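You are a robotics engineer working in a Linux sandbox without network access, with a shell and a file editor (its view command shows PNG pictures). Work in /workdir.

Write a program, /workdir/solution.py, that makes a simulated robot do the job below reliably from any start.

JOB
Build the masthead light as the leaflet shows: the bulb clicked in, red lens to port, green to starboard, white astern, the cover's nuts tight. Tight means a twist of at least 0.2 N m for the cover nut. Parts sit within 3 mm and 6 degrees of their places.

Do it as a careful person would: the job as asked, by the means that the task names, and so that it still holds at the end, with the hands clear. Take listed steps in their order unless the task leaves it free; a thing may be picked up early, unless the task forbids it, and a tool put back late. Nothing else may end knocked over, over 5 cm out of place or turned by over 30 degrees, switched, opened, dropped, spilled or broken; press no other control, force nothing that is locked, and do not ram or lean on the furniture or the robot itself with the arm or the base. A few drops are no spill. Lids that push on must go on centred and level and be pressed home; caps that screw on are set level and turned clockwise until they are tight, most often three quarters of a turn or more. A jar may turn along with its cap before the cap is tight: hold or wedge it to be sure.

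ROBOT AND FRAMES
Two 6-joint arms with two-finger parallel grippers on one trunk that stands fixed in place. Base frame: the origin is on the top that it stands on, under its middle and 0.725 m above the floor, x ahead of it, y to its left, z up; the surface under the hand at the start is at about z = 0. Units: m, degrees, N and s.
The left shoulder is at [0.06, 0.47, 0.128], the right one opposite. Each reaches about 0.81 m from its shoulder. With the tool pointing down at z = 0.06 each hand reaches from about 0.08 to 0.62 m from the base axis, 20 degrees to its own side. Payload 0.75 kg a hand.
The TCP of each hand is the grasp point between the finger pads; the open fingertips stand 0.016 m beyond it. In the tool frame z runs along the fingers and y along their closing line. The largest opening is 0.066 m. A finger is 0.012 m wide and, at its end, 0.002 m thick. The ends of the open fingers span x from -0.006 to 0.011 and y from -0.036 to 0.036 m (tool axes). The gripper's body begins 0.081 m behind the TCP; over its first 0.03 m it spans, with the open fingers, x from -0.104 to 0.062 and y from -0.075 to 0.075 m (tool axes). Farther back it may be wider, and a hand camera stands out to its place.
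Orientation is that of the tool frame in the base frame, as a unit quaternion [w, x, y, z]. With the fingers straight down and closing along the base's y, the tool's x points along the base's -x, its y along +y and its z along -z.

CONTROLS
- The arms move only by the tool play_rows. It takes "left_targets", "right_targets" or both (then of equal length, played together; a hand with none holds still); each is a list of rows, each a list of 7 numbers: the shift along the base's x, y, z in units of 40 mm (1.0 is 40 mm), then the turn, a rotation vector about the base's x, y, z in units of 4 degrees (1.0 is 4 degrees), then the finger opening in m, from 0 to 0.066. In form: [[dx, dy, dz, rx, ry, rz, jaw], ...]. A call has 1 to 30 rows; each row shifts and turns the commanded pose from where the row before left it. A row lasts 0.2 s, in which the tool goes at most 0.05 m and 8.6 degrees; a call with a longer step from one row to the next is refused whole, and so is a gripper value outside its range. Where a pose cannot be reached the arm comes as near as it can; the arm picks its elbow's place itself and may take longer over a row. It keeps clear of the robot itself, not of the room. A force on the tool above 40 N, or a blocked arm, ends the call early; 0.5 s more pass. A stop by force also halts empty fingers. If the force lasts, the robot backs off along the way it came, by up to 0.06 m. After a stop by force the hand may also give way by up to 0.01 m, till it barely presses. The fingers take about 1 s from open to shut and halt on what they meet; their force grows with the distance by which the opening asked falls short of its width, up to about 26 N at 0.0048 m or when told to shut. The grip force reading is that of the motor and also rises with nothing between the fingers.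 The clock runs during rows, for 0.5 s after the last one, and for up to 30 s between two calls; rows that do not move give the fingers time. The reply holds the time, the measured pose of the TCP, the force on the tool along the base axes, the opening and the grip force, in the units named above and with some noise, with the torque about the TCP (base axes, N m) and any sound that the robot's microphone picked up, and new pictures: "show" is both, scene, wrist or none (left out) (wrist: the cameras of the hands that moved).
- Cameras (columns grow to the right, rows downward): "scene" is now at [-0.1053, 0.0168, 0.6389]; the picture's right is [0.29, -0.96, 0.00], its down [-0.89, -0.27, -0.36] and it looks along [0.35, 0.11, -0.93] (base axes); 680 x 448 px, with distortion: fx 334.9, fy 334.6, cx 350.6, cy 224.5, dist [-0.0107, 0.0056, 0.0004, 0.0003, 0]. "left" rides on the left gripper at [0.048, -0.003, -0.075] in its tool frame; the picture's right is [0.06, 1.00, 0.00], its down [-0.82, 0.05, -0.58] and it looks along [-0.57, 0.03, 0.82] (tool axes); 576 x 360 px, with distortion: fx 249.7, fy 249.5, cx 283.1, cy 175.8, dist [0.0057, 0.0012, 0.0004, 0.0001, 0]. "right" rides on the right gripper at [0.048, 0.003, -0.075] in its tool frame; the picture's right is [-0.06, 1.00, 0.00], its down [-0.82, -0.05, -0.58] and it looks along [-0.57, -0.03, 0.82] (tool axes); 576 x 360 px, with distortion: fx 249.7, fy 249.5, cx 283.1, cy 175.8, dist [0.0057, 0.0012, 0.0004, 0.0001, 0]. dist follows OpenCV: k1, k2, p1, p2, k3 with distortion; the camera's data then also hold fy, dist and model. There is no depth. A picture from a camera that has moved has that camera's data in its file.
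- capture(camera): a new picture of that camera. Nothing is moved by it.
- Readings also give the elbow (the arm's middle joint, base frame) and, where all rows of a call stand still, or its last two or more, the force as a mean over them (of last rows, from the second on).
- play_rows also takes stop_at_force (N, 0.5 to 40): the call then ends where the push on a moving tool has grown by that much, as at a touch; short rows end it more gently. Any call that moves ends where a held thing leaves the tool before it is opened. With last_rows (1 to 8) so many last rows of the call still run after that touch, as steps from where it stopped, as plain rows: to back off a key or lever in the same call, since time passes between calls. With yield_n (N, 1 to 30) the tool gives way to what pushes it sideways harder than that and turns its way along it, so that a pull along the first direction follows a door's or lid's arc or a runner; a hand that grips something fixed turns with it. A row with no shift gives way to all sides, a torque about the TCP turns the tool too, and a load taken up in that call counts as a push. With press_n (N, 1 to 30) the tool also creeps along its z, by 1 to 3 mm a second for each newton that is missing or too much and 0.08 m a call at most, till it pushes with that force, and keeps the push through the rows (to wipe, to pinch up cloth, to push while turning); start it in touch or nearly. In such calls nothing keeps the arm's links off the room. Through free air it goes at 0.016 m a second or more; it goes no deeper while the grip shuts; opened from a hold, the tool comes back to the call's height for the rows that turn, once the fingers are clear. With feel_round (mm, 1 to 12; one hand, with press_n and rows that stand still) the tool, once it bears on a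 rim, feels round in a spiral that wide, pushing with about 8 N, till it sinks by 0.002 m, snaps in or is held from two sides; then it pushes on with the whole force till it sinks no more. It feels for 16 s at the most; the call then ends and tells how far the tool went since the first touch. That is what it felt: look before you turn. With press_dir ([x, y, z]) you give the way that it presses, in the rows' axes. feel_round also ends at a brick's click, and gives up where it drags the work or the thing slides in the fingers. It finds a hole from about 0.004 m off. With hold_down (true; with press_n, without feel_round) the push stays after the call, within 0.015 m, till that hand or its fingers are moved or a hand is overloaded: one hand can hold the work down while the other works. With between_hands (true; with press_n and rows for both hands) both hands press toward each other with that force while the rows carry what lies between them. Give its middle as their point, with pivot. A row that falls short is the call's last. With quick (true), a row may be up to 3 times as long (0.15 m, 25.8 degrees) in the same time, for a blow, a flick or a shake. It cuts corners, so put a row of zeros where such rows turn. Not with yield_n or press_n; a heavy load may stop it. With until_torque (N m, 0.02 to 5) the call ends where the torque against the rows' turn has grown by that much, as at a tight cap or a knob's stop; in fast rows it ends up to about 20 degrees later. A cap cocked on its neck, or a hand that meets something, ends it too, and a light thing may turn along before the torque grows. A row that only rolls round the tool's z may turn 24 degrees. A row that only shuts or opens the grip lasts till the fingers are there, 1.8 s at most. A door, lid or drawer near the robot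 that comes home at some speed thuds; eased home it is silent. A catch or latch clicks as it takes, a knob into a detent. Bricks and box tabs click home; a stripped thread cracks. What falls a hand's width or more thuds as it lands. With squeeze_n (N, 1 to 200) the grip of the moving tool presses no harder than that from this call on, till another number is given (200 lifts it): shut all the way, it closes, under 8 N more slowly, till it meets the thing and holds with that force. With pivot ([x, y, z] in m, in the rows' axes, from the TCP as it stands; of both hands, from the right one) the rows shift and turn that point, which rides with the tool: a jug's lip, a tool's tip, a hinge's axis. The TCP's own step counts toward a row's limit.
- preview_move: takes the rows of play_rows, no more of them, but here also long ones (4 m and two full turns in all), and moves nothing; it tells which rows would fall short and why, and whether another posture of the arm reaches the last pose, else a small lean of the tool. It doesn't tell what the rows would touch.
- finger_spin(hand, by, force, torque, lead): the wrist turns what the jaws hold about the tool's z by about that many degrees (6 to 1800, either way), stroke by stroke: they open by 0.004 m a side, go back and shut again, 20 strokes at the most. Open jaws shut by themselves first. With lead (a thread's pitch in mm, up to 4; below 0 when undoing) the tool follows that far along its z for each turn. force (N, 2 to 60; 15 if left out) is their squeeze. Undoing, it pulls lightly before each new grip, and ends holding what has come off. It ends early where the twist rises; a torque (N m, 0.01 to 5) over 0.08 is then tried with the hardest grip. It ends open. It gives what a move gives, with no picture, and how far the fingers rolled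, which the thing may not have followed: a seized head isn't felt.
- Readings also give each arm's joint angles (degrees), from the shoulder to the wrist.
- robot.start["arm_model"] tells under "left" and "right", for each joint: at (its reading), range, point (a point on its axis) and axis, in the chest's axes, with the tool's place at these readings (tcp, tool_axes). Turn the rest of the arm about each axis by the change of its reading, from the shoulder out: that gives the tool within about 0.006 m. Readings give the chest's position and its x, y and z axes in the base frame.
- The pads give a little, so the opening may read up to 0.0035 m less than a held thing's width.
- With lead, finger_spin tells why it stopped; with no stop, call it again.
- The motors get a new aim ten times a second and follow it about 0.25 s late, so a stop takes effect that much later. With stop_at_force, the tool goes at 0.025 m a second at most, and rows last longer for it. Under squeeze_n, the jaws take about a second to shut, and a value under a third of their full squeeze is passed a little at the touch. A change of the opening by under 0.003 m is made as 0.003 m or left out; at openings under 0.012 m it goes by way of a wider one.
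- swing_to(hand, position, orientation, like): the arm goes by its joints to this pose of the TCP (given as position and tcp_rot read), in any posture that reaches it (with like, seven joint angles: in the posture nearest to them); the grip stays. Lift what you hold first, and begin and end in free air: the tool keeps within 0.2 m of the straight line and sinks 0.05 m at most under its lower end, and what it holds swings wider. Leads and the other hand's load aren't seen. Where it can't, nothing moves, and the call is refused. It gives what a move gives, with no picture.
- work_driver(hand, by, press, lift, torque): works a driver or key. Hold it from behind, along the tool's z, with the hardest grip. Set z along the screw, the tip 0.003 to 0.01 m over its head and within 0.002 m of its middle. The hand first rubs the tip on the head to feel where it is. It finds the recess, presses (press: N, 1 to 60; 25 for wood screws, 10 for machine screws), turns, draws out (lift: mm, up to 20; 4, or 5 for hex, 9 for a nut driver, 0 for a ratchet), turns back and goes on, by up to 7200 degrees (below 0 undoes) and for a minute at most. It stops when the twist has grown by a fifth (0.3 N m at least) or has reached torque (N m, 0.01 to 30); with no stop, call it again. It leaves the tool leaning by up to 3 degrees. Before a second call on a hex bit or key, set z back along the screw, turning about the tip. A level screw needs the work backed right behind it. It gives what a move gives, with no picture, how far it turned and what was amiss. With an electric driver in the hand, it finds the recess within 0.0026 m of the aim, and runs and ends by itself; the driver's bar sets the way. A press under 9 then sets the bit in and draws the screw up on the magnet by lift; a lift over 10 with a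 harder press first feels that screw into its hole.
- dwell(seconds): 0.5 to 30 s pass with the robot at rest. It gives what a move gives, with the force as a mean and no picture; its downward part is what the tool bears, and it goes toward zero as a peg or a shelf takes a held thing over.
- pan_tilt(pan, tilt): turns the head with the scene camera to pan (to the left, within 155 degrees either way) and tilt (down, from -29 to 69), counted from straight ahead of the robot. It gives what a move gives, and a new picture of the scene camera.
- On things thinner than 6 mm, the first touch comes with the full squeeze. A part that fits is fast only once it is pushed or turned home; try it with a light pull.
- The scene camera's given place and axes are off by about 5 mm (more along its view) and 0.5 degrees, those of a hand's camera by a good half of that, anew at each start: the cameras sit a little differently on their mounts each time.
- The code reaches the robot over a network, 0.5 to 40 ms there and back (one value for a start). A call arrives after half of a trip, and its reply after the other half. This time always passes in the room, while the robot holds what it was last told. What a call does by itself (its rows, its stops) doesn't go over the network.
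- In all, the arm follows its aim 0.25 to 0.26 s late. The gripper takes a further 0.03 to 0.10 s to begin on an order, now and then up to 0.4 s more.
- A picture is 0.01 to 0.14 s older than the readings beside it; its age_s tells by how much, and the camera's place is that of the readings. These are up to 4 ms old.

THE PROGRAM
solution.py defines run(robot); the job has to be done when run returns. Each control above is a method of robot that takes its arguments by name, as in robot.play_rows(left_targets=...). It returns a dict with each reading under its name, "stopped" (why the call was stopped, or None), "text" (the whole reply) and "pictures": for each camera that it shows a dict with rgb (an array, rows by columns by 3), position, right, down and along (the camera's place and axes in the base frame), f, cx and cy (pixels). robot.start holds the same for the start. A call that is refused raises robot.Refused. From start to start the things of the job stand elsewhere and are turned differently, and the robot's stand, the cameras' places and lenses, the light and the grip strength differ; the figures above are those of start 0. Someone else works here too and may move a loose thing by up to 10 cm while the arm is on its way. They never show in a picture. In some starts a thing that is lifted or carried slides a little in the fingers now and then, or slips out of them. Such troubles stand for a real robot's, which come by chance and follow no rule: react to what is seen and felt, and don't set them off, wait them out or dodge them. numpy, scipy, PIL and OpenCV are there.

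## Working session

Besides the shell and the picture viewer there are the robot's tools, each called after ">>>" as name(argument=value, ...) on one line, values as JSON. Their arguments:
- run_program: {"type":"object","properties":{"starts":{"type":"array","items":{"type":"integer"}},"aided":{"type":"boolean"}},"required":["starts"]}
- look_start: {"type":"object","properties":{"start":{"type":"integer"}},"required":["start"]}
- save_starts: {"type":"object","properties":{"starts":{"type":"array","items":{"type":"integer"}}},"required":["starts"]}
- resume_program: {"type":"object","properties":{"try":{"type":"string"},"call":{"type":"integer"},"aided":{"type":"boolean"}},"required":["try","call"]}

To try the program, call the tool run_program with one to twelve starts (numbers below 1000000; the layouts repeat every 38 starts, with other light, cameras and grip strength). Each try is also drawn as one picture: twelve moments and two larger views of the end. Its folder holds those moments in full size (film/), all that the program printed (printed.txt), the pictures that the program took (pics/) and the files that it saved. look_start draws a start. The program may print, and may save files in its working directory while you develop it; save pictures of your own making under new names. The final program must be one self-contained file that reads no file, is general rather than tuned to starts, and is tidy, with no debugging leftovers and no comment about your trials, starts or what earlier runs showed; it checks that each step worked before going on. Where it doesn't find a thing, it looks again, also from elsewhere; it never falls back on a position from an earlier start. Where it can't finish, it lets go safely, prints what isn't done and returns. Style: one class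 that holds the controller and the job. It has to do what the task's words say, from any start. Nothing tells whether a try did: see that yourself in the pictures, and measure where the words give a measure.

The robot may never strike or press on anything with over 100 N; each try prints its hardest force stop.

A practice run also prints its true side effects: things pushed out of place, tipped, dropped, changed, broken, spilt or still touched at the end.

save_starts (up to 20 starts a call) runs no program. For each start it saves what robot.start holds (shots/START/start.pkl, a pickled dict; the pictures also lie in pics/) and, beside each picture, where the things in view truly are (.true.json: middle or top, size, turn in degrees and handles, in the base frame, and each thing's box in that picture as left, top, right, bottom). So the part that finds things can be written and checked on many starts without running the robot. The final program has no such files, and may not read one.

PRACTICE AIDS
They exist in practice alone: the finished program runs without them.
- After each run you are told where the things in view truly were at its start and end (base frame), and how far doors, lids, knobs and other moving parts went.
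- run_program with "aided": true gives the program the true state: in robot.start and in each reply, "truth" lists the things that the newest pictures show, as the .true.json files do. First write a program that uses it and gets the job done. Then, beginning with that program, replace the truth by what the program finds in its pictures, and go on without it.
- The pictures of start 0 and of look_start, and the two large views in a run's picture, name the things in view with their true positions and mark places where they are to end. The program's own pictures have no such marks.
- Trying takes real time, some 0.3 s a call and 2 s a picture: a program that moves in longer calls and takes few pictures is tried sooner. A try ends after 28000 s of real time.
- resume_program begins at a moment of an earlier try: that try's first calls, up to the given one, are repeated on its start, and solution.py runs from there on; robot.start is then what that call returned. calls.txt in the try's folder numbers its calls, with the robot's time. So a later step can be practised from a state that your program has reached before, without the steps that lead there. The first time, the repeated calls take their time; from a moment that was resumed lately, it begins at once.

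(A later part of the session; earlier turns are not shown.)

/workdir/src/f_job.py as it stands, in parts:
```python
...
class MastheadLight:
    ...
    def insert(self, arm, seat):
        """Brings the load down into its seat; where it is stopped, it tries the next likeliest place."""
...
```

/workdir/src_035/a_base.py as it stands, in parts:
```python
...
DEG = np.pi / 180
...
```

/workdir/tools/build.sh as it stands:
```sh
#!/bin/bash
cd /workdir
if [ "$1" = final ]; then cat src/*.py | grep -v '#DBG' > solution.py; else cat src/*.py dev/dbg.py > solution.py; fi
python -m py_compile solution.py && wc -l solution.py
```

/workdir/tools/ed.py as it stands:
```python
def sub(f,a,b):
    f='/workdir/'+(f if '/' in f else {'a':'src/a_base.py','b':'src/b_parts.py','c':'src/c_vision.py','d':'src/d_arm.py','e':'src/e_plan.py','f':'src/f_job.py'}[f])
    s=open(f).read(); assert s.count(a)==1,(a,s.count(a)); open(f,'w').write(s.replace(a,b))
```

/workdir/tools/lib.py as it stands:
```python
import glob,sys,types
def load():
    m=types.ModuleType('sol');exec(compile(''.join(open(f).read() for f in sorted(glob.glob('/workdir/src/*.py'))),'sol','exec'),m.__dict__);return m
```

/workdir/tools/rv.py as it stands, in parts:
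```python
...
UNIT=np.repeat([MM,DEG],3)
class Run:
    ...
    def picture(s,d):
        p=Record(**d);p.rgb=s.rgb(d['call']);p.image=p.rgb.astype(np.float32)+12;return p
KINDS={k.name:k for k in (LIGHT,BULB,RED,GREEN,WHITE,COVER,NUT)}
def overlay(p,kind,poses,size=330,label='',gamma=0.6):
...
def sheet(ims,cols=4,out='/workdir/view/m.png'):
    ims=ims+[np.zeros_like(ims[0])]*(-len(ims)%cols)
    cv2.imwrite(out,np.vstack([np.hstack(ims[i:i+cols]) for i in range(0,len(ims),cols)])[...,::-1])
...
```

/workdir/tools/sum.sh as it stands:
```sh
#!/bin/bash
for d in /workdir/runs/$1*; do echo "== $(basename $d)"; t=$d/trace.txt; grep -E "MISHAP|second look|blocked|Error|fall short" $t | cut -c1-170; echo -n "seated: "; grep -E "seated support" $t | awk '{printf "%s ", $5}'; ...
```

```bash
cd /workdir && python - <<'E'
import sys; sys.path.insert(0,'tools')
from ed import sub
sub('f','''        self.reply = {}
''','''        self.reply, self.last_sound = {}, ""
''')
sub('f','''        self.reply = reply
''','''        self.reply, self.last_sound = reply, reply.get("heard") or self.last_sound
''')
sub('f','''till it clicks."""''','''till it has clicked."""''')
sub('f','''            if self.reply.get("heard"):
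''','''            if self.last_sound.endswith("snap"):
''')
E
grep -h HEARD runs/*/trace.txt | sed 's/.*HEARD//' | sort | uniq -c; python - <<'E'
import pickle
d=pickle.load(open('/workdir/runs/039_start97/dbg.pkl','rb'))
print([repr(r['heard']) for a,k,r in d['log'] if r.get('heard')])
E
for s in 96 97 103; do echo == $s; grep -v "fall short" runs/039_start$s/trace.txt | grep -v -E " stock | settle " | grep -B5 -A5 "MISHAP stopped" | cut -c1-200; done
```

```text
      3  pop
     78  snap
     22  thud
["'snap'", "'pop'", "'snap'"]
== 96
 290   418 inspect cover score 0.82 support 0.94 (364.8 -179.6 0.0 y-2.7 t0.0) T [359, -182, 10] y-93.0 t0 foot 0.0
 293   422 inspect cover score 0.75 support 0.93 (365.2 -179.6 0.0 y-2.5 t0.0) T [359, -182, 10] y-93.0 t0 foot 0.0
 304   436 grip 0.0229 [ 0.17  0.11 -0.17 -0.15  0.38  0.37]
 305   436 load support 0.92 0.93 [ 0.05 -0.02 -0.1   0.03 -0.08  0.18] (365.0 -179.6 -0.2 y-2.7 t0.1) T [359, -183, 10] y-93.0 t0 foot 0.0
 307   440 STOPPED stopped in row 4 (right hand): the held thing left the tool; the commanded pose is now the measured one
 307   440 MISHAP stopped in row 4 (right hand): the held thing left the tool; the commanded pose is now the measured one []
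 317   451 leg cover right cost 2.11 grasp (362.0 -178.0 24.5 y-170.0 t180.0) stop (188.0 -76.0 0.0 y60.0 t0.0)
 321   464 inspect cover score 0.82 support 0.95 (361.0 -181.8 0.0 y-0.4 t0.0) T [355, -185, 10] y-91.0 t0 foot 0.0
 323   467 inspect cover score 0.75 support 0.93 (361.1 -181.6 0.0 y-0.3 t0.0) T [355, -185, 10] y-91.0 t0 foot 0.0
 328   475 grip 0.0229 [-0.3   0.23  0.44  0.18 -0.14  0.  ]
 329   475 load support 0.92 0.93 [ 0.19 -0.2   0.05  0.   -0.11  0.33] (361.2 -182.0 -0.1 y-0.6 t0.1) T [355, -185, 10] y-91.0 t0 foot 0.0
== 97
 429   648 inspect cover score 0.79 support 0.96 (174.2 -163.0 0.0 y89.6 t0.0) T [179, -164, 10] y0.0 t0 foot 0.0
 431   651 inspect cover score 0.69 support 0.80 (173.8 -162.8 0.0 y89.5 t0.0) T [179, -164, 10] y0.0 t0 foot 0.0
 436   659 grip 0.0227 [-0.35  0.2  -0.19 -0.08 -0.4   0.01]
 437   659 load support 0.94 0.94 [ 0.95  0.25  0.02  0.06 -0.04 -0.05] (173.8 -163.2 0.4 y89.6 t0.2) T [179, -164, 10] y0.0 t0 foot 0.0
 439   664 STOPPED stopped in row 4 (right hand): the held thing left the tool; the commanded pose is now the measured one
 439   664 MISHAP stopped in row 4 (right hand): the held thing left the tool; the commanded pose is now the measured one []
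 449   675 leg cover right cost 2.15 grasp (172.0 -166.0 24.5 y-110.0 t180.0) stop (158.0 -72.0 0.0 y90.0 t0.0)
 453   689 inspect cover score 0.80 support 0.95 (171.5 -164.8 0.0 y88.0 t0.0) T [176, -166, 10] y-2.0 t0 foot 0.0
 455   692 inspect cover score 0.68 support 0.84 (171.2 -164.8 0.0 y88.0 t0.0) T [176, -166, 10] y-2.0 t0 foot 0.0
 460   701 grip 0.0227 [-0.22  0.45 -0.72 -0.27 -0.02  0.31]
 461   701 load support 0.92 0.92 [ 0.43  0.04 -0.21  0.09  0.04 -0.04] (171.3 -165.0 0.3 y88.1 t0.1) T [176, -166, 10] y-2.0 t0 foot 0.0
== 103
 284   417 inspect cover score 0.75 support 0.92 (378.1 -211.5 0.0 y-160.1 t0.0) T [383, -217, 10] y109.0 t0 foot 0.0
 288   424 grip 0.0227 [-0.43 -0.26 -0.18  0.17 -0.26 -0.11]
 289   424 load support 0.89 0.90 [ 0.42  0.19  0.05 -0.2  -0.23  0.3 ] (378.2 -211.4 -0.1 y-160.4 t0.3) T [383, -217, 10] y109.0 t0 foot 0.0
 292   432 HEARD thud
 292   432 STOPPED stopped in row 13 (right hand): the held thing left the tool; the commanded pose is now the measured one
 292   432 MISHAP stopped in row 13 (right hand): the held thing left the tool; the commanded pose is now the measured one []
 300   440 leg cover right cost 2.15 grasp (236.0 -106.0 24.5 y-86.0 t180.0) stop (162.0 -52.0 0.0 y90.0 t0.0)
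 304   455 inspect cover score 0.85 support 0.98 (235.0 -106.3 0.0 y130.7 t0.0) T [240, -110, 10] y40.0 t0 foot 0.0
 307   459 inspect cover score 0.73 support 0.97 (234.9 -106.2 0.0 y130.4 t0.0) T [240, -110, 10] y40.0 t0 foot 0.0
 311   466 grip 0.0227 [-0.19 -0.35  0.69 -0.13  0.3  -0.17]
 312   466 load support 0.93 0.93 [ 0.71  0.36 -0.47  0.01  0.02 -0.01] (234.8 -106.4 0.5 y130.4 t0.0) T [240, -111, 10] y40.0 t0 foot 0.0
```

```bash
cd /workdir && tools/build.sh && python - <<'E'
import glob,re,collections
n=0;C=collections.Counter();G=collections.Counter()
for f in sorted(glob.glob('runs/0*/trace.txt')):
    if f<'runs/018': continue
    n+=1;last=None
    for l in open(f):
        m=re.search(r' leg (.*?) (left|right) cost',l)
        if m: last=m[1]
        if re.search(r' grip [\d.]+',l): G[last]+=1
        if 'MISHAP' in l and 'left the tool' in l: C[last]+=1
print(n,C,G)
E
```

```text
1494 solution.py
89 Counter({'nut': 14, 'cover': 4}) Counter({'nut': 363, 'cover': 143, 'red lens': 112, 'bulb': 96, 'white lens': 93, 'green lens': 84})
```

>>> run_program(starts=[104,105,106,107,108,109,110,111], aided=true)

```text
start 104: the program ran to its end; ended at 1394 s after 979 calls; force stops 0; side effects: none; picture: runs/040_start104/film.png
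truly, at the start (base frame, m): red lens middle [0.233, 0.345, 0.025], turned 49.0 degrees; green lens middle [0.435, 0.251, 0.025], turned 0.0 degrees; white lens middle [0.235, 0.243, 0.025], turned -152.0 degrees; light cover middle [0.288, -0.131, 0.01], turned 170.0 degrees; led bulb middle [0.439, 0.081, 0.022], turned -137.0 degrees; cover nut middle [0.389, -0.119, 0.012], turned -68.0 degrees; cover nut middle [0.196, 0.083, 0.012], turned -102.0 degrees; cover nut middle [0.236, -0.028, 0.012], turned -160.0 degrees; liner cup middle [0.248, -0.47, 0.033], turned -90.0 degrees; bulb block middle [0.378, 0.37, 0.007], turned -90.0 degrees; catch pot middle [0.328, -0.63, 0.043], turned -90.0 degrees; leaflet middle [0.595, -0.67, 0.133], turned -90.0 degrees; leaflet middle [0.601, 0.138, 0.133], turned -90.0 degrees
truly, at the end (base frame, m): red lens middle [0.348, 0.08, 0.075], turned 56.0 degrees; white lens middle [0.297, 0.051, 0.075], turned -180.0 degrees; light cover middle [0.328, 0.05, 0.11], turned -90.0 degrees; cover nut middle [0.312, 0.011, 0.118], turned -112.0 degrees; cover nut middle [0.37, 0.05, 0.118], turned 157.0 degrees; cover nut middle [0.312, 0.089, 0.118], turned 11.0 degrees; liner cup middle [0.248, -0.47, 0.033], turned -90.0 degrees; bulb block middle [0.378, 0.37, 0.007], turned -90.0 degrees; catch pot middle [0.328, -0.63, 0.043], turned -90.0 degrees; leaflet middle [0.595, -0.67, 0.133], turned -90.0 degrees
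Trying to fit the cover: stopped in row 2 (right hand): the held thing left the tool; the commanded pose is now the measured one.
The masthead light is built.

start 105: the program ran to its end; ended at 1323 s after 953 calls; force stops 0; side effects: none; picture: runs/040_start105/film.png
truly, at the start (base frame, m): red lens middle [0.1, 0.248, 0.025], turned -2.0 degrees; green lens middle [0.375, 0.201, 0.025], turned -126.0 degrees; white lens middle [0.237, 0.297, 0.025], turned 101.0 degrees; light cover middle [0.145, 0.084, 0.01], turned -145.0 degrees; led bulb middle [0.473, 0.441, 0.022], turned 52.0 degrees; cover nut middle [0.291, -0.219, 0.012], turned 18.0 degrees; cover nut middle [0.185, -0.202, 0.012], turned -164.0 degrees; cover nut middle [0.34, -0.169, 0.012], turned -135.0 degrees; liner cup middle [0.248, -0.47, 0.033], turned -90.0 degrees; bulb block middle [0.378, 0.37, 0.007], turned -90.0 degrees; catch pot middle [0.328, -0.63, 0.043], turned -90.0 degrees; leaflet middle [0.595, -0.67, 0.133], turned -90.0 degrees
truly, at the end (base frame, m): red lens middle [0.348, 0.079, 0.075], turned 56.0 degrees; white lens middle [0.296, 0.049, 0.075], turned 180.0 degrees; light cover middle [0.328, 0.05, 0.11], turned -90.0 degrees; cover nut middle [0.37, 0.05, 0.118], turned -23.0 degrees; cover nut middle [0.312, 0.011, 0.118], turned -41.0 degrees; cover nut middle [0.312, 0.089, 0.118], turned 175.0 degrees; liner cup middle [0.248, -0.47, 0.033], turned -90.0 degrees; bulb block middle [0.378, 0.37, 0.007], turned -90.0 degrees; catch pot middle [0.328, -0.63, 0.043], turned -90.0 degrees; leaflet middle [0.595, -0.67, 0.133], turned -90.0 degrees
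The masthead light is built.

start 106: the program ran to its end; ended at 1494 s after 1051 calls; force stops 0; side effects: none; picture: runs/040_start106/film.png
truly, at the start (base frame, m): red lens middle [0.238, 0.258, 0.025], turned -75.0 degrees; green lens middle [0.401, 0.203, 0.025], turned 32.0 degrees; white lens middle [0.438, -0.094, 0.025], turned -14.0 degrees; light cover middle [0.376, -0.244, 0.01], turned 83.0 degrees; led bulb middle [0.328, 0.166, 0.022], turned 36.0 degrees; cover nut middle [0.236, -0.105, 0.012], turned -44.0 degrees; cover nut middle [0.172, 0.121, 0.012], turned -171.0 degrees; cover nut middle [0.18, -0.031, 0.012], turned 166.0 degrees; bulb block middle [0.378, 0.37, 0.007], turned -90.0 degrees; leaflet middle [0.589, 0.131, 0.133], turned -91.0 degrees
truly, at the end (base frame, m): white lens middle [0.296, 0.05, 0.075], turned -180.0 degrees; light cover middle [0.328, 0.05, 0.11], turned -90.0 degrees; cover nut middle [0.312, 0.089, 0.118], turned 68.0 degrees; cover nut middle [0.312, 0.011, 0.118], turned -87.0 degrees; cover nut middle [0.37, 0.05, 0.118], turned -79.0 degrees; liner cup middle [0.248, -0.47, 0.033], turned -90.0 degrees; bulb block middle [0.378, 0.37, 0.007], turned -90.0 degrees; catch pot middle [0.328, -0.63, 0.043], turned -90.0 degrees; leaflet middle [0.595, -0.67, 0.133], turned -90.0 degrees
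Trying to fit the nut: the nut is not where it was seen.
The masthead light is built.

start 107: the program ran to its end; ended at 1381 s after 990 calls; force stops 0; side effects: none; picture: runs/040_start107/film.png
truly, at the start (base frame, m): red lens middle [0.252, 0.431, 0.025], turned -39.0 degrees; green lens middle [0.385, 0.45, 0.025], turned -5.0 degrees; white lens middle [0.332, 0.283, 0.025], turned -79.0 degrees; light cover middle [0.317, -0.155, 0.01], turned 79.0 degrees; led bulb middle [0.147, 0.045, 0.022], turned 145.0 degrees; cover nut middle [0.294, 0.219, 0.012], turned 38.0 degrees; cover nut middle [0.363, 0.219, 0.012], turned -121.0 degrees; cover nut middle [0.215, -0.179, 0.012], turned 31.0 degrees; liner cup middle [0.248, -0.47, 0.033], turned -90.0 degrees; bulb block middle [0.378, 0.37, 0.007], turned -90.0 degrees; catch pot middle [0.328, -0.63, 0.043], turned -90.0 degrees; leaflet middle [0.595, -0.67, 0.133], turned -90.0 degrees
truly, at the end (base frame, m): red lens middle [0.348, 0.079, 0.075], turned 56.0 degrees; white lens middle [0.296, 0.049, 0.075], turned -179.0 degrees; light cover middle [0.329, 0.05, 0.11], turned -90.0 degrees; cover nut middle [0.312, 0.089, 0.118], turned -20.0 degrees; cover nut middle [0.312, 0.011, 0.118], turned 117.0 degrees; cover nut middle [0.371, 0.05, 0.118], turned -17.0 degrees; liner cup middle [0.248, -0.47, 0.033], turned -90.0 degrees; bulb block middle [0.378, 0.37, 0.007], turned -90.0 degrees; catch pot middle [0.328, -0.63, 0.043], turned -90.0 degrees; leaflet middle [0.595, -0.67, 0.133], turned -90.0 degrees
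Trying to fit the nut: the nut is not where it was seen.
The masthead light is built.

start 108: the program ran to its end; ended at 1373 s after 951 calls; force stops 0; side effects: none; picture: runs/040_start108/film.png
truly, at the start (base frame, m): red lens middle [0.202, 0.274, 0.025], turned -145.0 degrees; green lens middle [0.524, 0.476, 0.025], turned 158.0 degrees; white lens middle [0.091, 0.101, 0.025], turned -62.0 degrees; light cover middle [0.381, -0.104, 0.01], turned -96.0 degrees; led bulb middle [0.455, 0.506, 0.022], turned -102.0 degrees; cover nut middle [0.224, -0.087, 0.012], turned -85.0 degrees; cover nut middle [0.266, -0.045, 0.012], turned 2.0 degrees; cover nut middle [0.261, -0.175, 0.012], turned -103.0 degrees; bulb block middle [0.378, 0.42, 0.007], turned -90.0 degrees; liner cup middle [0.248, -0.42, 0.033], turned -90.0 degrees; catch pot middle [0.328, -0.58, 0.043], turned -90.0 degrees; leaflet middle [0.595, -0.62, 0.133], turned -90.0 degrees; leaflet middle [0.596, 0.146, 0.133], turned -90.0 degrees; rim seal middle [0.248, -0.78, 0.007], turned -90.0 degrees
truly, at the end (base frame, m): white lens middle [0.295, 0.098, 0.075], turned -179.0 degrees; light cover middle [0.328, 0.099, 0.11], turned -90.0 degrees; cover nut middle [0.312, 0.061, 0.118], turned -170.0 degrees; cover nut middle [0.371, 0.1, 0.118], turned -36.0 degrees; cover nut middle [0.312, 0.139, 0.118], turned -151.0 degrees; liner cup middle [0.248, -0.42, 0.033], turned -90.0 degrees; catch pot middle [0.328, -0.58, 0.043], turned -90.0 degrees; bulb block middle [0.378, 0.42, 0.007], turned -90.0 degrees; leaflet middle [0.595, -0.62, 0.133], turned -90.0 degrees; rim seal middle [0.248, -0.78, 0.007], turned -90.0 degrees; pot lid middle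 [0.413, -0.78, 0.017], turned -90.0 degrees
The masthead light is built.

start 109: the program ran to its end; ended at 588 s after 387 calls; force stops 2, the hardest at 40 N; side effects: ml leaflet is still touched; picture: runs/040_start109/film.png
truly, at the start (base frame, m): red lens middle [0.208, 0.095, 0.025], turned -84.0 degrees; green lens middle [0.252, 0.431, 0.025], turned 145.0 degrees; white lens middle [0.408, 0.189, 0.025], turned 30.0 degrees; light cover middle [0.39, -0.276, 0.01], turned 141.0 degrees; led bulb middle [0.449, 0.321, 0.022], turned -9.0 degrees; cover nut middle [0.131, 0.03, 0.012], turned 3.0 degrees; cover nut middle [0.269, 0.196, 0.012], turned -142.0 degrees; cover nut middle [0.434, -0.041, 0.012], turned 89.0 degrees; liner cup middle [0.248, -0.47, 0.033], turned -90.0 degrees; catch pot middle [0.328, -0.63, 0.043], turned -90.0 degrees; bulb block middle [0.378, 0.37, 0.007], turned -90.0 degrees; leaflet middle [0.595, -0.67, 0.133], turned -90.0 degrees
truly, at the end (base frame, m): red lens middle [0.349, 0.079, 0.075], turned 55.0 degrees; green lens middle [0.349, 0.02, 0.075], turned -56.0 degrees; white lens middle [0.296, 0.048, 0.075], turned -180.0 degrees; light cover middle [0.151, -0.068, 0.01], turned -60.0 degrees; led bulb middle [0.328, 0.05, 0.072], turned -6.0 degrees; cover nut middle [0.131, 0.03, 0.012], turned 3.0 degrees; cover nut middle [0.269, 0.196, 0.012], turned -142.0 degrees; cover nut middle [0.434, -0.041, 0.012], turned 89.0 degrees; leaflet middle [0.599, 0.203, 0.133], turned -91.0 degrees; bulb block middle [0.378, 0.37, 0.007], turned -90.0 degrees
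Trying to fit the cover: the cover is not where it was seen.
Trying to fit the cover: the cover is not where it was seen.
Trying to fit the cover: the cover is not where it was seen.
Trying to fit the cover: stopped in row 4 (right hand): the held thing left the tool; the commanded pose is now the measured one.
Trying to fit the cover: stopped in row 6 (right hand): the force on the tool passed its limit at 40 N (the readings are from after the stop); the commanded pose is now the measured one.
Trying to fit the cover: stopped in row 4 (right hand): the force on the tool passed its limit at 40 N (the readings are from after the stop); the commanded pose is now the measured one.
Trying to fit the cover: stopped in row 3 (right hand): the held thing left the tool; the commanded pose is now the measured one.
KeyError('enough')

start 110: the program ran to its end; ended at 1508 s after 1107 calls; force stops 0; side effects: none; picture: runs/040_start110/film.png
truly, at the start (base frame, m): red lens middle [0.228, 0.258, 0.025], turned -153.0 degrees; green lens middle [0.416, 0.276, 0.025], turned 85.0 degrees; white lens middle [0.182, -0.013, 0.025], turned -109.0 degrees; light cover middle [0.135, 0.118, 0.01], turned 6.0 degrees; led bulb middle [0.452, 0.075, 0.022], turned -35.0 degrees; cover nut middle [0.324, -0.173, 0.012], turned 125.0 degrees; cover nut middle [0.432, -0.033, 0.012], turned 115.0 degrees; cover nut middle [0.414, -0.137, 0.012], turned 151.0 degrees; bulb block middle [0.378, 0.37, 0.007], turned -90.0 degrees; leaflet middle [0.593, 0.102, 0.133], turned -90.0 degrees
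truly, at the end (base frame, m): red lens middle [0.349, 0.079, 0.075], turned 56.0 degrees; white lens middle [0.296, 0.048, 0.075], turned -179.0 degrees; light cover middle [0.328, 0.049, 0.11], turned -90.0 degrees; cover nut middle [0.37, 0.05, 0.118], turned 72.0 degrees; cover nut middle [0.312, 0.011, 0.118], turned 120.0 degrees; cover nut middle [0.312, 0.089, 0.118], turned -158.0 degrees; liner cup middle [0.248, -0.47, 0.033], turned -90.0 degrees; bulb block middle [0.378, 0.37, 0.007], turned -90.0 degrees; catch pot middle [0.328, -0.63, 0.043], turned -90.0 degrees; leaflet middle [0.595, -0.67, 0.133], turned -90.0 degrees
Trying to fit the cover: stopped in row 5 (left hand): the held thing left the tool; the commanded pose is now the measured one.
The masthead light is built.

start 111: the program ran to its end; ended at 1368 s after 977 calls; force stops 0; side effects: none; picture: runs/040_start111/film.png
truly, at the start (base frame, m): red lens middle [0.248, 0.195, 0.025], turned -123.0 degrees; green lens middle [0.146, 0.263, 0.025], turned -151.0 degrees; white lens middle [0.265, 0.392, 0.025], turned 1.0 degrees; light cover middle [0.284, -0.214, 0.01], turned -145.0 degrees; led bulb middle [0.431, 0.23, 0.022], turned 67.0 degrees; cover nut middle [0.127, 0.035, 0.012], turned -65.0 degrees; cover nut middle [0.194, -0.019, 0.012], turned -19.0 degrees; cover nut middle [0.418, -0.196, 0.012], turned 152.0 degrees; liner cup middle [0.248, -0.47, 0.033], turned -90.0 degrees; bulb block middle [0.378, 0.37, 0.007], turned -90.0 degrees; catch pot middle [0.328, -0.63, 0.043], turned -90.0 degrees; leaflet middle [0.595, -0.67, 0.133], turned -90.0 degrees
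truly, at the end (base frame, m): red lens middle [0.349, 0.079, 0.075], turned 56.0 degrees; white lens middle [0.296, 0.049, 0.075], turned 180.0 degrees; light cover middle [0.328, 0.049, 0.11], turned -89.0 degrees; cover nut middle [0.371, 0.05, 0.118], turned 66.0 degrees; cover nut middle [0.312, 0.011, 0.118], turned -155.0 degrees; cover nut middle [0.312, 0.089, 0.118], turned 115.0 degrees; liner cup middle [0.248, -0.47, 0.033], turned -90.0 degrees; bulb block middle [0.378, 0.37, 0.007], turned -90.0 degrees; catch pot middle [0.328, -0.63, 0.043], turned -90.0 degrees; leaflet middle [0.595, -0.67, 0.133], turned -90.0 degrees
The masthead light is built.
```

```bash
cd /workdir; tools/sum.sh 040 | grep -v "fall short" | grep -v MISHAP; grep -v "fall short" runs/040_start109/trace.txt | awk '$2>330' | cut -c1-220 | head -90
```

```text
== 040_start104
 106   172 second look 0.43 0.60 [-0.39 -0.29  2.9  -0.08  0.36  0.44]
seated: 0.48 0.66 0.78 0.54 0.85 0.89 0.84 0.86  tight: 2 2 2 2 2 2  entries: 8  legs: 11  min inspect: 0.63 white lens 0.66 nut 
== 040_start105
 108   155 second look 0.42 0.58 [-0.66 -0.21  2.99 -0.11  0.54 -0.39]
seated: 0.48 0.68 0.84 0.60 0.85 0.87 0.89 0.93  tight: 2 2 2 2 2 2  entries: 8  legs: 11  min inspect: 0.53 white lens 0.61 white lens 
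== 040_start106
seated: 0.62 0.77 0.87 0.73 0.83 0.93 0.94 0.97  tight: 2 2 2 2 2 2  entries: 10  legs: 11  min inspect: 0.06 nut 0.64 bulb 
== 040_start107
seated: 0.51 0.70 0.83 0.64 0.74 0.88 0.88 0.93  tight: 2 2 2 2 2 2  entries: 8  legs: 10  min inspect: 0.01 nut 0.60 cover 
== 040_start108
seated: 0.59 0.75 0.85 0.70 0.68 0.82 0.86 0.92  tight: 2 2 2 2 2 2  entries: 8  legs: 11  min inspect: 0.45 bulb 0.47 cover 
== 040_start109
seated: 0.52 0.69 0.83 0.61  tight:  entries: 4  legs: 5  min inspect: 0.05 cover 0.15 cover 
== 040_start110
 111   165 second look 0.46 0.57 [-1.14 -0.21  2.09 -0.42  1.52  0.4 ]
 299   437 second look 0.22 0.25 [ 0.01  0.   -1.03 -2.85 -1.32 -0.24]
seated: 0.47 0.68 0.79 0.59 0.26 0.88 0.84 0.83 0.93  tight: 2 2 2 2 2 2  entries: 14  legs: 12  min inspect: 0.58 cover 0.58 white lens 
== 040_start111
seated: 0.52 0.66 0.83 0.56 0.87 0.83 0.85 0.88  tight: 2 2 2 2 2 2  entries: 9  legs: 10  min inspect: 0.63 bulb 0.63 white lens 
 223   332 grip 0.0036 [ 0.23 -0.77  0.28  0.29  0.63  0.11]
 224   332 load support 0.72 0.72 [-0.49  1.43 -0.09 -0.9   1.07  1.49] (419.3 193.3 0.4 y28.7 t1.3) T [410, 191, 25] y29.0 t0 foot 0.0
 229   342 load support 0.58 0.58 [ 0.02 -0.   -0.08 -0.17  0.07 -0.07] (282.3 46.1 144.4 y179.4 t0.2) T [291, 49, 169] y179.0 t1 foot 0.143
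 232   345 settle [1.6, 1.5, 1.0] [ 0.26 -0.52  0.76 -0.18 -0.06 -0.11] sag [0.02 0.06 0.61]
 233   345 load support 0.68 0.68 [ 0.    0.08 -0.07 -0.11 -0.02 -0.05] (282.3 47.2 122.3 y179.5 t0.1) T [292, 50, 147] y179.0 t1 foot 0.121
 243   357 settle [1.9, 1.4, 1.2, 1.1, 1.1, 1.1, 1.1, 1.1, 1.1] [ 1.04  0.51 -0.31 -0.3   0.12 -0.02] sag [0.02 0.06 0.61]
 243   357   entry [0. 0.] T [297, 49, 88] y179.0 t2 foot 0.062
 244   358   lower [-0.88 -0.69  9.46  0.54 -0.2  -0.05] want 9.0 [-3.2, 6.1, 0.2] 
 245   359   lower [-0.98 -0.69  8.26  0.62 -0.11 -0.04] want 6.0 [-2.0, 2.5, 3.1] 
 246   360   lower [-1.2  -1.58  6.27  0.54 -0.2  -0.18] want 3.0 [-1.4, 0.8, 4.7] 
 247   361   lower [-1.93 -1.76  2.42  0.4  -0.2   0.11] want 0.0 [-0.3, -0.7, 4.5] 
 248   362   lower [-2.19 -1.91  0.52  0.65 -0.58  0.19] want -3.0 [-3.3, 2.8, 6.9] 
 249   363   lower [-2.13 -1.87  0.24  0.47  0.04  0.21] want -6.0 [-7.9, 13.4, 8.1] 
 250   364   lower [-2.27 -1.42 -0.52  0.49 -0.43  0.22] want -9.0 [-2.5, 2.7, 18.5] 
 250   364   bears [-2.27 -1.42 -0.52] want -9.0 [-2.5, 2.7, 18.5] T [296, 48, 75] y-180.0 t1 foot 0.05
 251   364 load support 0.66 0.66 [ 0.12  0.6  -0.13 -0.67  0.51 -1.35] (285.7 45.7 50.9 y-179.1 t0.1) T [296, 48, 75] y-180.0 t1 foot 0.05
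 255   368 settle [0.3] [ 0.2   0.2  -0.1  -0.   -0.   -0.16] sag [0.05 0.07 0.58]
 260   373 seated support 0.61 [-0.8  -1.15  0.    0.    0.   -0.96] T [296, 48, 75] y-180.0 t0 foot 0.05
 265   380 stock cover [(0.92, 0, [390.0, -284.0]), (0.57, 0, [580.0, -104.0]), (0.49, 0, [4.0, 2.0])]
 265   380 stock nut [(0.9, 0, [130.0, 30.0]), (0.85, 0, [434.0, -44.0]), (0.74, 0, [270.0, 194.0]), (0.5, 90, [480.0, -130.0])]
 266   380 leg cover right cost 2.18 grasp (390.0 -284.0 24.5 y-156.0 t180.0) stop (150.0 -74.0 0.0 y30.0 t0.0)
 306   431 cal right [292 358 174 262 200 239 332 215 146  91 311 376 780] median 0.50 
 306   431 cal right [ 877 1090  677  900  676  820 1059  762  619  362  960 1226 2502] median 0.42 
 310   444 inspect cover score 0.80 support 0.69 (385.3 -280.6 0.0 y-130.1 t0.0) T [390, -276, 10] y141.0 t0 foot 0.0
 313   448 settle [3.3, 1.2, 0.3] [-0.06 -0.07 -0.27  0.61  0.31 -0.22] sag [ 0.26 -0.3   0.36]
 314   448 inspect cover score 0.72 support 0.52 (385.6 -281.9 0.0 y-131.9 t0.0) T [390, -276, 10] y141.0 t0 foot 0.0
 315   451 settle [1.7] [-0.76  0.09  1.53  0.01  0.04 -0.04] sag [ 0.22 -0.12  0.34]
 316   452 settle [0.4] [-0.36 -0.26  0.01 -0.06 -0.09  0.24] sag [ 0.18 -0.06  0.24]
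 318   455 grip 0.023 [ 1.28 -0.04 -0.5   0.15  0.2  -0.24]
 319   455 load support 0.86 0.86 [ 1.16 -0.05 -2.2   0.28  0.18 -1.56] (384.7 -282.5 2.2 y-130.2 t0.4) T [391, -277, 10] y141.0 t0 foot 0.0
 325   466 load support 0.91 0.90 [-0.14 -0.11 -0.03 -0.22 -0.06 -0.68] (150.2 -72.0 66.7 y30.9 t0.3) T [151, -68, 73] y-59.0 t0 foot 0.063
 327   470 settle [1.7, 0.6] [-0.56 -0.28  0.15  0.08 -0.15  0.17] sag [-0.09  0.1   0.24]
 328   471   lower [ 0.08  1.28  4.8   0.02  0.27 -0.18] want 5.0 [0.4, -5.0, 1.0] 
 329   472   lower [ 0.19  2.08  3.72  0.14  0.27 -0.07] want 2.0 [0.0, -3.9, 3.4] 
 330   472   lower [ 0.19  2.08  3.52  0.14  0.27 -0.07] want -1.0 [-1.0, -2.0, 9.5] 
 330   472   bears [0.19 2.08 3.52] want -1.0 [-1.0, -2.0, 9.5] T [151, -68, 10] y-60.0 t0 foot 0.0
 334   477 settle [1.0] [ 0.52  0.79 -0.19  0.24 -0.1   0.11] sag [-0.08  0.08  0.24]
 339   487 stock cover [(0.93, 0, [150.0, -70.0]), (0.56, 0, [580.0, -104.0]), (0.49, 0, [4.0, 2.0]), (0.45, 0, [598.0, 266.0])]
 339   487 stock nut [(0.91, 0, [130.0, 30.0]), (0.84, 0, [434.0, -44.0]), (0.72, 0, [270.0, 194.0]), (0.54, 90, [482.0, -130.0])]
 340   487 leg cover left cost 0.10 grasp (150.0 -70.0 24.5 y70.0 t180.0) stop None
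 344   499 inspect cover score 0.90 support 0.48 (151.6 -70.6 0.0 y31.7 t0.0) T [151, -68, 10] y-60.0 t0 foot 0.0
 348   504 settle [2.9, 2.4, 1.6, 1.3] [ 0.08 -0.81  1.06 -0.03  0.   -0.13] sag [-0.   -0.33  1.04]
 349   504 inspect cover score 0.79 support 0.38 (147.6 -70.9 0.0 y32.4 t0.0) T [151, -68, 10] y-60.0 t0 foot 0.0
 349   504 MISHAP the cover is not where it was seen []
 354   514 stock cover [(0.57, 0, [580.0, -104.0]), (0.49, 0, [4.0, 2.0]), (0.45, 0, [598.0, 266.0])]
 354   514 stock nut [(0.91, 0, [130.0, 30.0]), (0.84, 0, [434.0, -44.0]), (0.72, 0, [270.0, 194.0]), (0.49, 90, [506.0, -134.0]), (0.46, 0, [148.0, -110.0])]
 355   514 leg cover right cost 3.31 grasp (579.2 -108.4 25.4 y-100.0 t150.0) stop (150.0 -74.0 0.0 y60.0 t0.0)
 359   527 inspect cover score 0.30 support 0.15 (576.9 -93.3 0.0 y57.3 t0.0) T [151, -68, 10] y-60.0 t0 foot 0.0
 359   527 MISHAP the cover is not where it was seen []
 364   535 stock cover [(0.58, 0, [590.0, -64.0]), (0.49, 0, [4.0, 2.0])]
 364   535 stock nut [(0.91, 0, [130.0, 30.0]), (0.84, 0, [434.0, -44.0]), (0.74, 0, [270.0, 194.0]), (0.47, 90, [508.0, -96.0]), (0.45, 0, [148.0, -110.0])]
 365   535 leg cover right cost 3.53 grasp (586.3 -68.4 24.6 y-130.0 t140.0) stop (166.0 200.0 0.0 y90.0 t0.0)
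 369   548 inspect cover score 0.30 support 0.05 (591.0 -61.9 0.0 y50.1 t0.0) T [151, -68, 10] y-60.0 t0 foot 0.0
 369   548 MISHAP the cover is not where it was seen []
 370   550 STOPPED stopped in row 4 (right hand): the held thing left the tool; the commanded pose is now the measured one
 370   550 MISHAP stopped in row 4 (right hand): the held thing left the tool; the commanded pose is now the measured one []
 375   557 stock cover [(0.57, 0, [588.0, -16.0]), (0.49, 0, [4.0, 2.0])]
 375   557 stock nut [(0.91, 0, [130.0, 30.0]), (0.83, 0, [434.0, -44.0]), (0.73, 0, [270.0, 194.0]), (0.49, 90, [518.0, -54.0]), (0.48, 0, [100.0, -36.0]), (0.46, 0, [190.0, -50.0]), (0.45, 0, [150.0, -120.0])]
 376   557 leg cover right cost 3.45 grasp (583.6 -19.7 24.6 y-140.0 t140.0) stop (166.0 200.0 0.0 y90.0 t0.0)
 379   570 STOPPED stopped in row 6 (right hand): the force on the tool passed its limit at 40 N (the readings are from after the stop); the commanded pose is now the me
 379   570 MISHAP stopped in row 6 (right hand): the force on the tool passed its limit at 40 N (the readings are from after the stop); the commanded pose is now the measured one []
 382   575 stock cover [(0.57, 0, [610.0, -4.0]), (0.5, 0, [4.0, 2.0])]
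 382   575 stock nut [(0.91, 0, [130.0, 30.0]), (0.79, 0, [434.0, -44.0]), (0.73, 0, [270.0, 194.0]), (0.49, 66, [542.0, -42.0]), (0.48, 0, [148.0, -110.0])]
 383   575 leg cover right cost 4.60 grasp (606.0 -8.2 24.6 y-134.0 t140.0) stop (166.0 200.0 0.0 y90.0 t0.0)
 386   587 STOPPED stopped in row 4 (right hand): the force on the tool passed its limit at 40 N (the readings are from after the stop); the commanded pose is now the me
 386   587 MISHAP stopped in row 4 (right hand): the force on the tool passed its limit at 40 N (the readings are from after the stop); the commanded pose is now the measured one []
 387   588 STOPPED stopped in row 3 (right hand): the held thing left the tool; the commanded pose is now the measured one
 387   588 MISHAP stopped in row 3 (right hand): the held thing left the tool; the commanded pose is now the measured one []
 387   588 enough
 387   588 cpu 149.494238926
```

View /workdir/runs/040_start109/film.png

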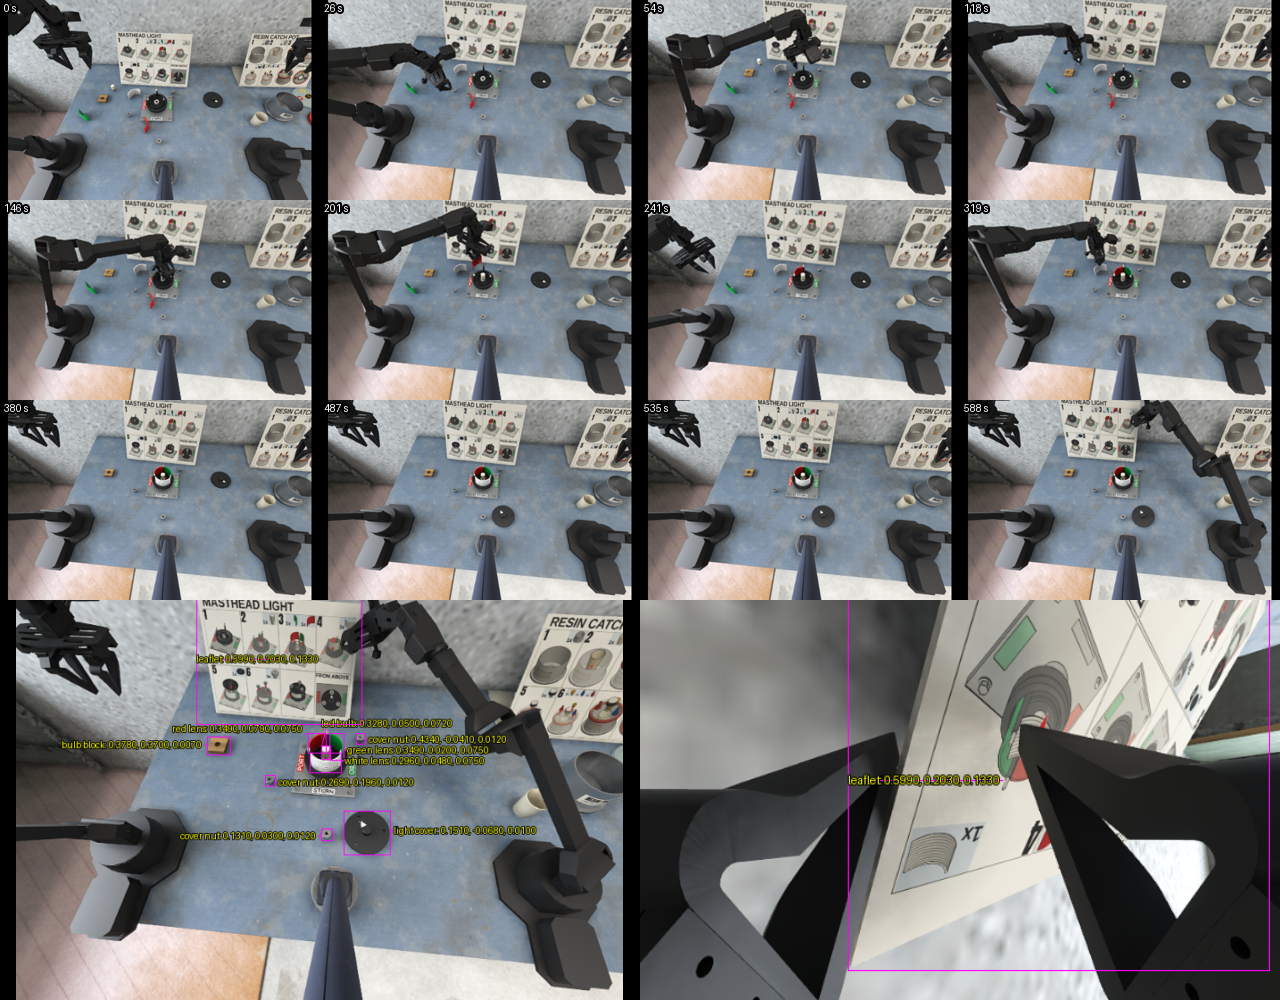

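```bash
cd /workdir && cat tools/rv.py; cat tools/t_insp.py; cat tools/t_sc.py; ls shots | wc -l
```

```text
"""run viewer: python tools/rv.py RUN [first last] -> view/m.png with the edge fits"""
import sys,json,pickle,time,glob,os;sys.path.insert(0,'/workdir/tools')
import lib;S=lib.load();globals().update({k:v for k,v in S.__dict__.items() if k[0]!='_'})
np.set_printoptions(precision=2,suppress=True,linewidth=200)
UNIT=np.repeat([MM,DEG],3)
class Run:
    def __init__(s,name):
        s.dir=sorted(glob.glob(f'/workdir/runs/*{name}'))[-1]
        s.__dict__.update(pickle.load(open(s.dir+'/dbg.pkl','rb')))
        files=[f for f in sorted(glob.glob(s.dir+'/pics/*.png'),key=lambda f:int(os.path.basename(f).split('_')[0])) if not os.path.basename(f).startswith('000')]
        calls=[(i+1,c) for i,e in enumerate(s.log) for c in e[2].get('pictures',{})]
        s.files={i:f for (i,c),f in zip(calls[::-1],files[::-1])}
    def rgb(s,call): return cv2.imread(s.files[call])[...,::-1].copy()
    def picture(s,d):
        p=Record(**d);p.rgb=s.rgb(d['call']);p.image=p.rgb.astype(np.float32)+12;return p
KINDS={k.name:k for k in (LIGHT,BULB,RED,GREEN,WHITE,COVER,NUT)}
def overlay(p,kind,poses,size=330,label='',gamma=0.6):
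    pts=project(p,apply(poses[-1],np.vstack([s.reshape(-1,3) for s in kind.solids])))
    c=(pts.min(0)+pts.max(0))/2;w=min(max(np.ptp(pts,axis=0).max()*1.4,50),400);k=size/w
    M=np.array([[k,0,size/2-k*c[0]],[0,k,size/2-k*c[1]]])
    im=cv2.warpAffine((255*(p.rgb/255)**gamma).astype(np.uint8),M,(size,size),flags=cv2.INTER_CUBIC)
    for T,col in zip(poses[::-1],[(255,0,255),(0,255,255)]):
        for q in [apply(T,outline(kind,apply(inv(T),p.pose[:3,3]))[:,0])]:
            for u,ok in zip(project(p,q)*k+M[:,2],in_sight(p,q)):
                if ok: cv2.circle(im,tuple(int(v) for v in np.round(u*16)),14 if col[0] else 6,col,-1,cv2.LINE_AA,4)
    cv2.putText(im,label,(3,13),0,.42,(0,0,0),3);cv2.putText(im,label,(3,13),0,.42,(255,255,0),1)
    return im
def sheet(ims,cols=4,out='/workdir/view/m.png'):
    ims=ims+[np.zeros_like(ims[0])]*(-len(ims)%cols)
    cv2.imwrite(out,np.vstack([np.hstack(ims[i:i+cols]) for i in range(0,len(ims),cols)])[...,::-1])
if __name__=='__main__':
    r=Run(sys.argv[1]);a,b=(int(v) for v in (sys.argv[2:4] or (0,9999)))
    ims=[overlay(r.picture(f['pictures'][-1]),KINDS[f['kind']],[f['where'],f['result'][0]],label='%d %s %.2f'%(f['call'],f['kind'],f['result'][1])) for f in r.fits if a<=f['call']<=b and (len(sys.argv)<5 or sys.argv[4] in f['kind'])]
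    sheet(ims[:16])
"""replays table and seat measurements of lenses against the truth"""
import sys;sys.path.insert(0,'/workdir/tools')
from rv import *
from multiprocessing import Pool
def go(nm):
    r=Run(nm);res={}
    for f in r.fits:
        k=KINDS[f['kind']]
        if 'lens' not in k.name or f['pictures'][0].get('width',1)<0.01: continue
        c=[t for t in f['truth'] if t['name']==k.name]
        if not c: continue
        W,s=measure([r.picture(p) for p in f['pictures']],k,f['where'],f['pivot'],f['doubt'])
        dy=lambda W:(np.arctan2(W[1,0],W[0,0])/DEG-c[0]['yaw']+180)%360-180
        res.setdefault(f['call'],[]).append((nm,f['call'],k.name,W[2,3]>.03,s,dy(W),f['result'][1],dy(f['result'][0]),norm(W[:2,3]-f['result'][0][:2,3])/MM))
    return [max(v,key=lambda x:x[4])[:6]+max(v,key=lambda x:x[6])[6:] for v in res.values()]
if len(sys.argv)>1: exec(sys.argv[1])
if __name__=='__main__':
    names=[os.path.basename(os.path.dirname(f)) for f in sorted(glob.glob('/workdir/runs/0*/dbg.pkl')) if os.path.basename(os.path.dirname(f))[:3] in ('027','028','032')]
    res=sum(Pool(2).map(go,names),[])
    for k in ('red','green','white'):
      for seat in (0,1):
        v=np.array([x[4:] for x in res if k in x[2] and x[3]==seat])
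        print(k,seat,len(v),'new support',np.percentile(v[:,0],(0,10,50)),'yaw sd %.2f'%v[:,1].std(),'old',np.percentile(v[:,2],(0,10,50)),'%.2f'%v[:,3].std())
    for x in res:
        if max(abs(x[5]),abs(x[7]))>3.5 or x[4]<.45: print(x[:4],np.array(x[4:]))
import sys,json,pickle,time,os;sys.path.insert(0,'/workdir');sys.path.insert(0,'/workdir/tools')
import solution as S;from solution import *
from multiprocessing import Pool
cv2.setNumThreads(1)
def one(s):
    out={}
    st=pickle.load(open(f'shots/{s}/start.pkl','rb'));tr=json.load(open(f'shots/{s}/pics/000_scene.true.json'))['things']
    od=detect
    def det(plan,kind,least):
        F=od(plan,kind,.25)
        T=[t for t in tr if t['name'].endswith(kind.name)]
        if T:out[kind.name]=([(lambda f:(round(float(f.score),2),s,*(['fallen?'] if (not upright(f.rest))!=(t['tilt']>30) else [])))(max([f for f in F if norm(f.spot-t['centre'][:2])<.045]+[Record(score=0,rest=np.eye(4))],key=lambda f:f.score)) for t in T],
                        [(round(float(f.score),2),s,(f.spot*100).round().astype(int).tolist(),round(tilt(f.rest)/DEG)) for f in F if all(norm(f.spot-t['centre'][:2])>.045 for t in T)])
        return [f for f in F if f.score>least]
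    S.detect=det;S.say=lambda *a:None
    j=MastheadLight(Record(start=st,capture=lambda camera:st));p=j.capture();j.light=od(make_plan(p),LIGHT,.4)[0];j.take_stock(p)
    return out
R=Pool(2).map(one,sorted(int(d) for d in os.listdir('shots') if d.isdigit()))
for k in R[0]:
    print(k,'true',sorted(sum((r[k][0] for r in R),[]))[:7],'wrong rest',[x for x in sum((r[k][0] for r in R),[]) if len(x)>2]);print('     false',sorted(sum((r[k][1] for r in R),[]))[::-1][:6])
40
```

```bash
cd /workdir && python - <<'E'
import sys;sys.path.insert(0,'tools')
from rv import *
r=Run('040_start109')
ims=[overlay(r.picture(f['pictures'][-1]),KINDS[f['kind']],[f['where'],f['result'][0]],size=450,label='%d %s %.2f'%(f['call'],f['kind'],f['result'][1])) for f in r.fits if f['call'] in (310,314,344,349)]
print([(f['call'],round(f['result'][1],2)) for f in r.fits if f['call'] in (310,314,344,349)])
sheet(ims)
for a in r.arms: print(a['side'],a['dbg'][0][:18]/np.r_[[DEG]*6,UNIT,UNIT],'\n',a['dbg'][1][:18]/np.r_[[DEG]*6,UNIT,UNIT])
E
grep -A2 " cal " runs/040_start109/trace.txt | cut -c1-200; grep -E " inspect | light " runs/040_start109/trace.txt | cut -c1-200
```

```text
[(310, np.float64(0.69)), (310, np.float64(0.69)), (314, np.float64(0.52)), (314, np.float64(0.52)), (344, np.float64(0.48)), (344, np.float64(0.48)), (349, np.float64(0.38)), (349, np.float64(0.38))]
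left [-0.57 -0.22  0.53  3.48 -2.31 -0.16 -0.85 -0.14  0.2  -0.05 -0.08  0.   -3.31  1.2   4.9  -0.26  0.41  0.  ] 
 [0.5  0.37 0.28 0.05 0.25 0.3  0.13 0.06 0.19 0.01 0.01 0.3  7.21 6.44 1.74 0.31 0.21 0.  ]
right [-0.84 -0.32  1.21  0.9  -1.61  0.4   0.39 -0.28 -0.1  -0.17  0.04  0.   -5.7  -1.04  5.61  0.26  0.28  0.  ] 
 [0.06 0.37 0.14 0.06 0.12 0.3  0.06 0.05 0.17 0.01 0.01 0.3  0.85 0.62 0.79 0.32 0.19 0.  ]
  48    58 cal left [131  97  32  88 179 146 130  61  33  65  75 127 386] median 0.89 
    [-0.6  -0.24  0.82  3.53 -2.54 -0.18 -0.69 -0.27 -0.1  -0.08 -0.09  0.   -2.23  1.32  6.27 -0.21  0.31  0.  ] 
    [0.53 0.37 0.31 0.07 0.28 0.3  0.15 0.1  0.22 0.02 0.02 0.3  7.35 6.48 1.95 0.31 0.22 0.  ]
  48    58 cal left [ 516  824  423  394  614  570  612  365  262  678  646  687 2241] median 0.56 
    [-0.57 -0.22  0.53  3.48 -2.31 -0.16 -0.85 -0.14  0.2  -0.05 -0.08  0.   -3.31  1.2   4.9  -0.26  0.41  0.  ] 
    [0.5  0.37 0.28 0.05 0.25 0.3  0.13 0.06 0.19 0.01 0.01 0.3  7.21 6.44 1.74 0.31 0.21 0.  ]
--
 306   431 cal right [292 358 174 262 200 239 332 215 146  91 311 376 780] median 0.50 
    [-0.82 -0.34  1.16  0.92 -1.55  0.41  0.43 -0.27 -0.08 -0.17  0.05  0.   -5.35 -0.95  5.58  0.21  0.28  0.  ] 
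    [0.06 0.37 0.16 0.07 0.14 0.3  0.07 0.07 0.19 0.01 0.02 0.3  0.95 0.71 0.9  0.32 0.19 0.  ]
 306   431 cal right [ 877 1090  677  900  676  820 1059  762  619  362  960 1226 2502] median 0.42 
    [-0.84 -0.32  1.21  0.9  -1.61  0.4   0.39 -0.28 -0.1  -0.17  0.04  0.   -5.7  -1.04  5.61  0.26  0.28  0.  ] 
    [0.06 0.37 0.14 0.06 0.12 0.3  0.06 0.05 0.17 0.01 0.01 0.3  0.85 0.62 0.79 0.32 0.19 0.  ]
  48    58 light 0.9706806824917424 (329.2 47.2 1.3 y-0.6 t0.0)
  57    98 inspect bulb score 0.69 support 0.55 (449.9 317.2 0.0 y0.0 t0.0) T [449, 321, 22] y-9.0 t0 foot 0.0
  60   105 inspect bulb score 0.65 support 0.63 (449.8 317.0 0.0 y0.0 t0.0) T [449, 321, 22] y-9.0 t0 foot 0.0
 111   176 inspect red lens score 0.84 support 0.79 (208.9 88.3 0.0 y-84.5 t0.0) T [208, 95, 25] y-84.0 t0 foot 0.0
 114   180 inspect red lens score 0.85 support 0.69 (208.7 88.5 0.0 y-84.6 t0.0) T [208, 95, 25] y-84.0 t0 foot 0.0
 157   242 inspect green lens score 0.84 support 0.68 (247.8 433.0 0.0 y143.5 t0.0) T [252, 431, 25] y145.0 t0 foot 0.0
 160   246 inspect green lens score 0.84 support 0.63 (248.0 433.4 0.0 y143.4 t0.0) T [252, 431, 25] y145.0 t0 foot 0.0
 210   316 inspect white lens score 0.79 support 0.62 (417.5 191.9 0.0 y29.9 t0.0) T [408, 189, 25] y30.0 t0 foot 0.0
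 213   320 inspect white lens score 0.80 support 0.63 (417.1 192.3 0.0 y30.3 t0.0) T [408, 189, 25] y30.0 t0 foot 0.0
 310   444 inspect cover score 0.80 support 0.69 (385.3 -280.6 0.0 y-130.1 t0.0) T [390, -276, 10] y141.0 t0 foot 0.0
 314   448 inspect cover score 0.72 support 0.52 (385.6 -281.9 0.0 y-131.9 t0.0) T [390, -276, 10] y141.0 t0 foot 0.0
 344   499 inspect cover score 0.90 support 0.48 (151.6 -70.6 0.0 y31.7 t0.0) T [151, -68, 10] y-60.0 t0 foot 0.0
 349   504 inspect cover score 0.79 support 0.38 (147.6 -70.9 0.0 y32.4 t0.0) T [151, -68, 10] y-60.0 t0 foot 0.0
 359   527 inspect cover score 0.30 support 0.15 (576.9 -93.3 0.0 y57.3 t0.0) T [151, -68, 10] y-60.0 t0 foot 0.0
 369   548 inspect cover score 0.30 support 0.05 (591.0 -61.9 0.0 y50.1 t0.0) T [151, -68, 10] y-60.0 t0 foot 0.0
```

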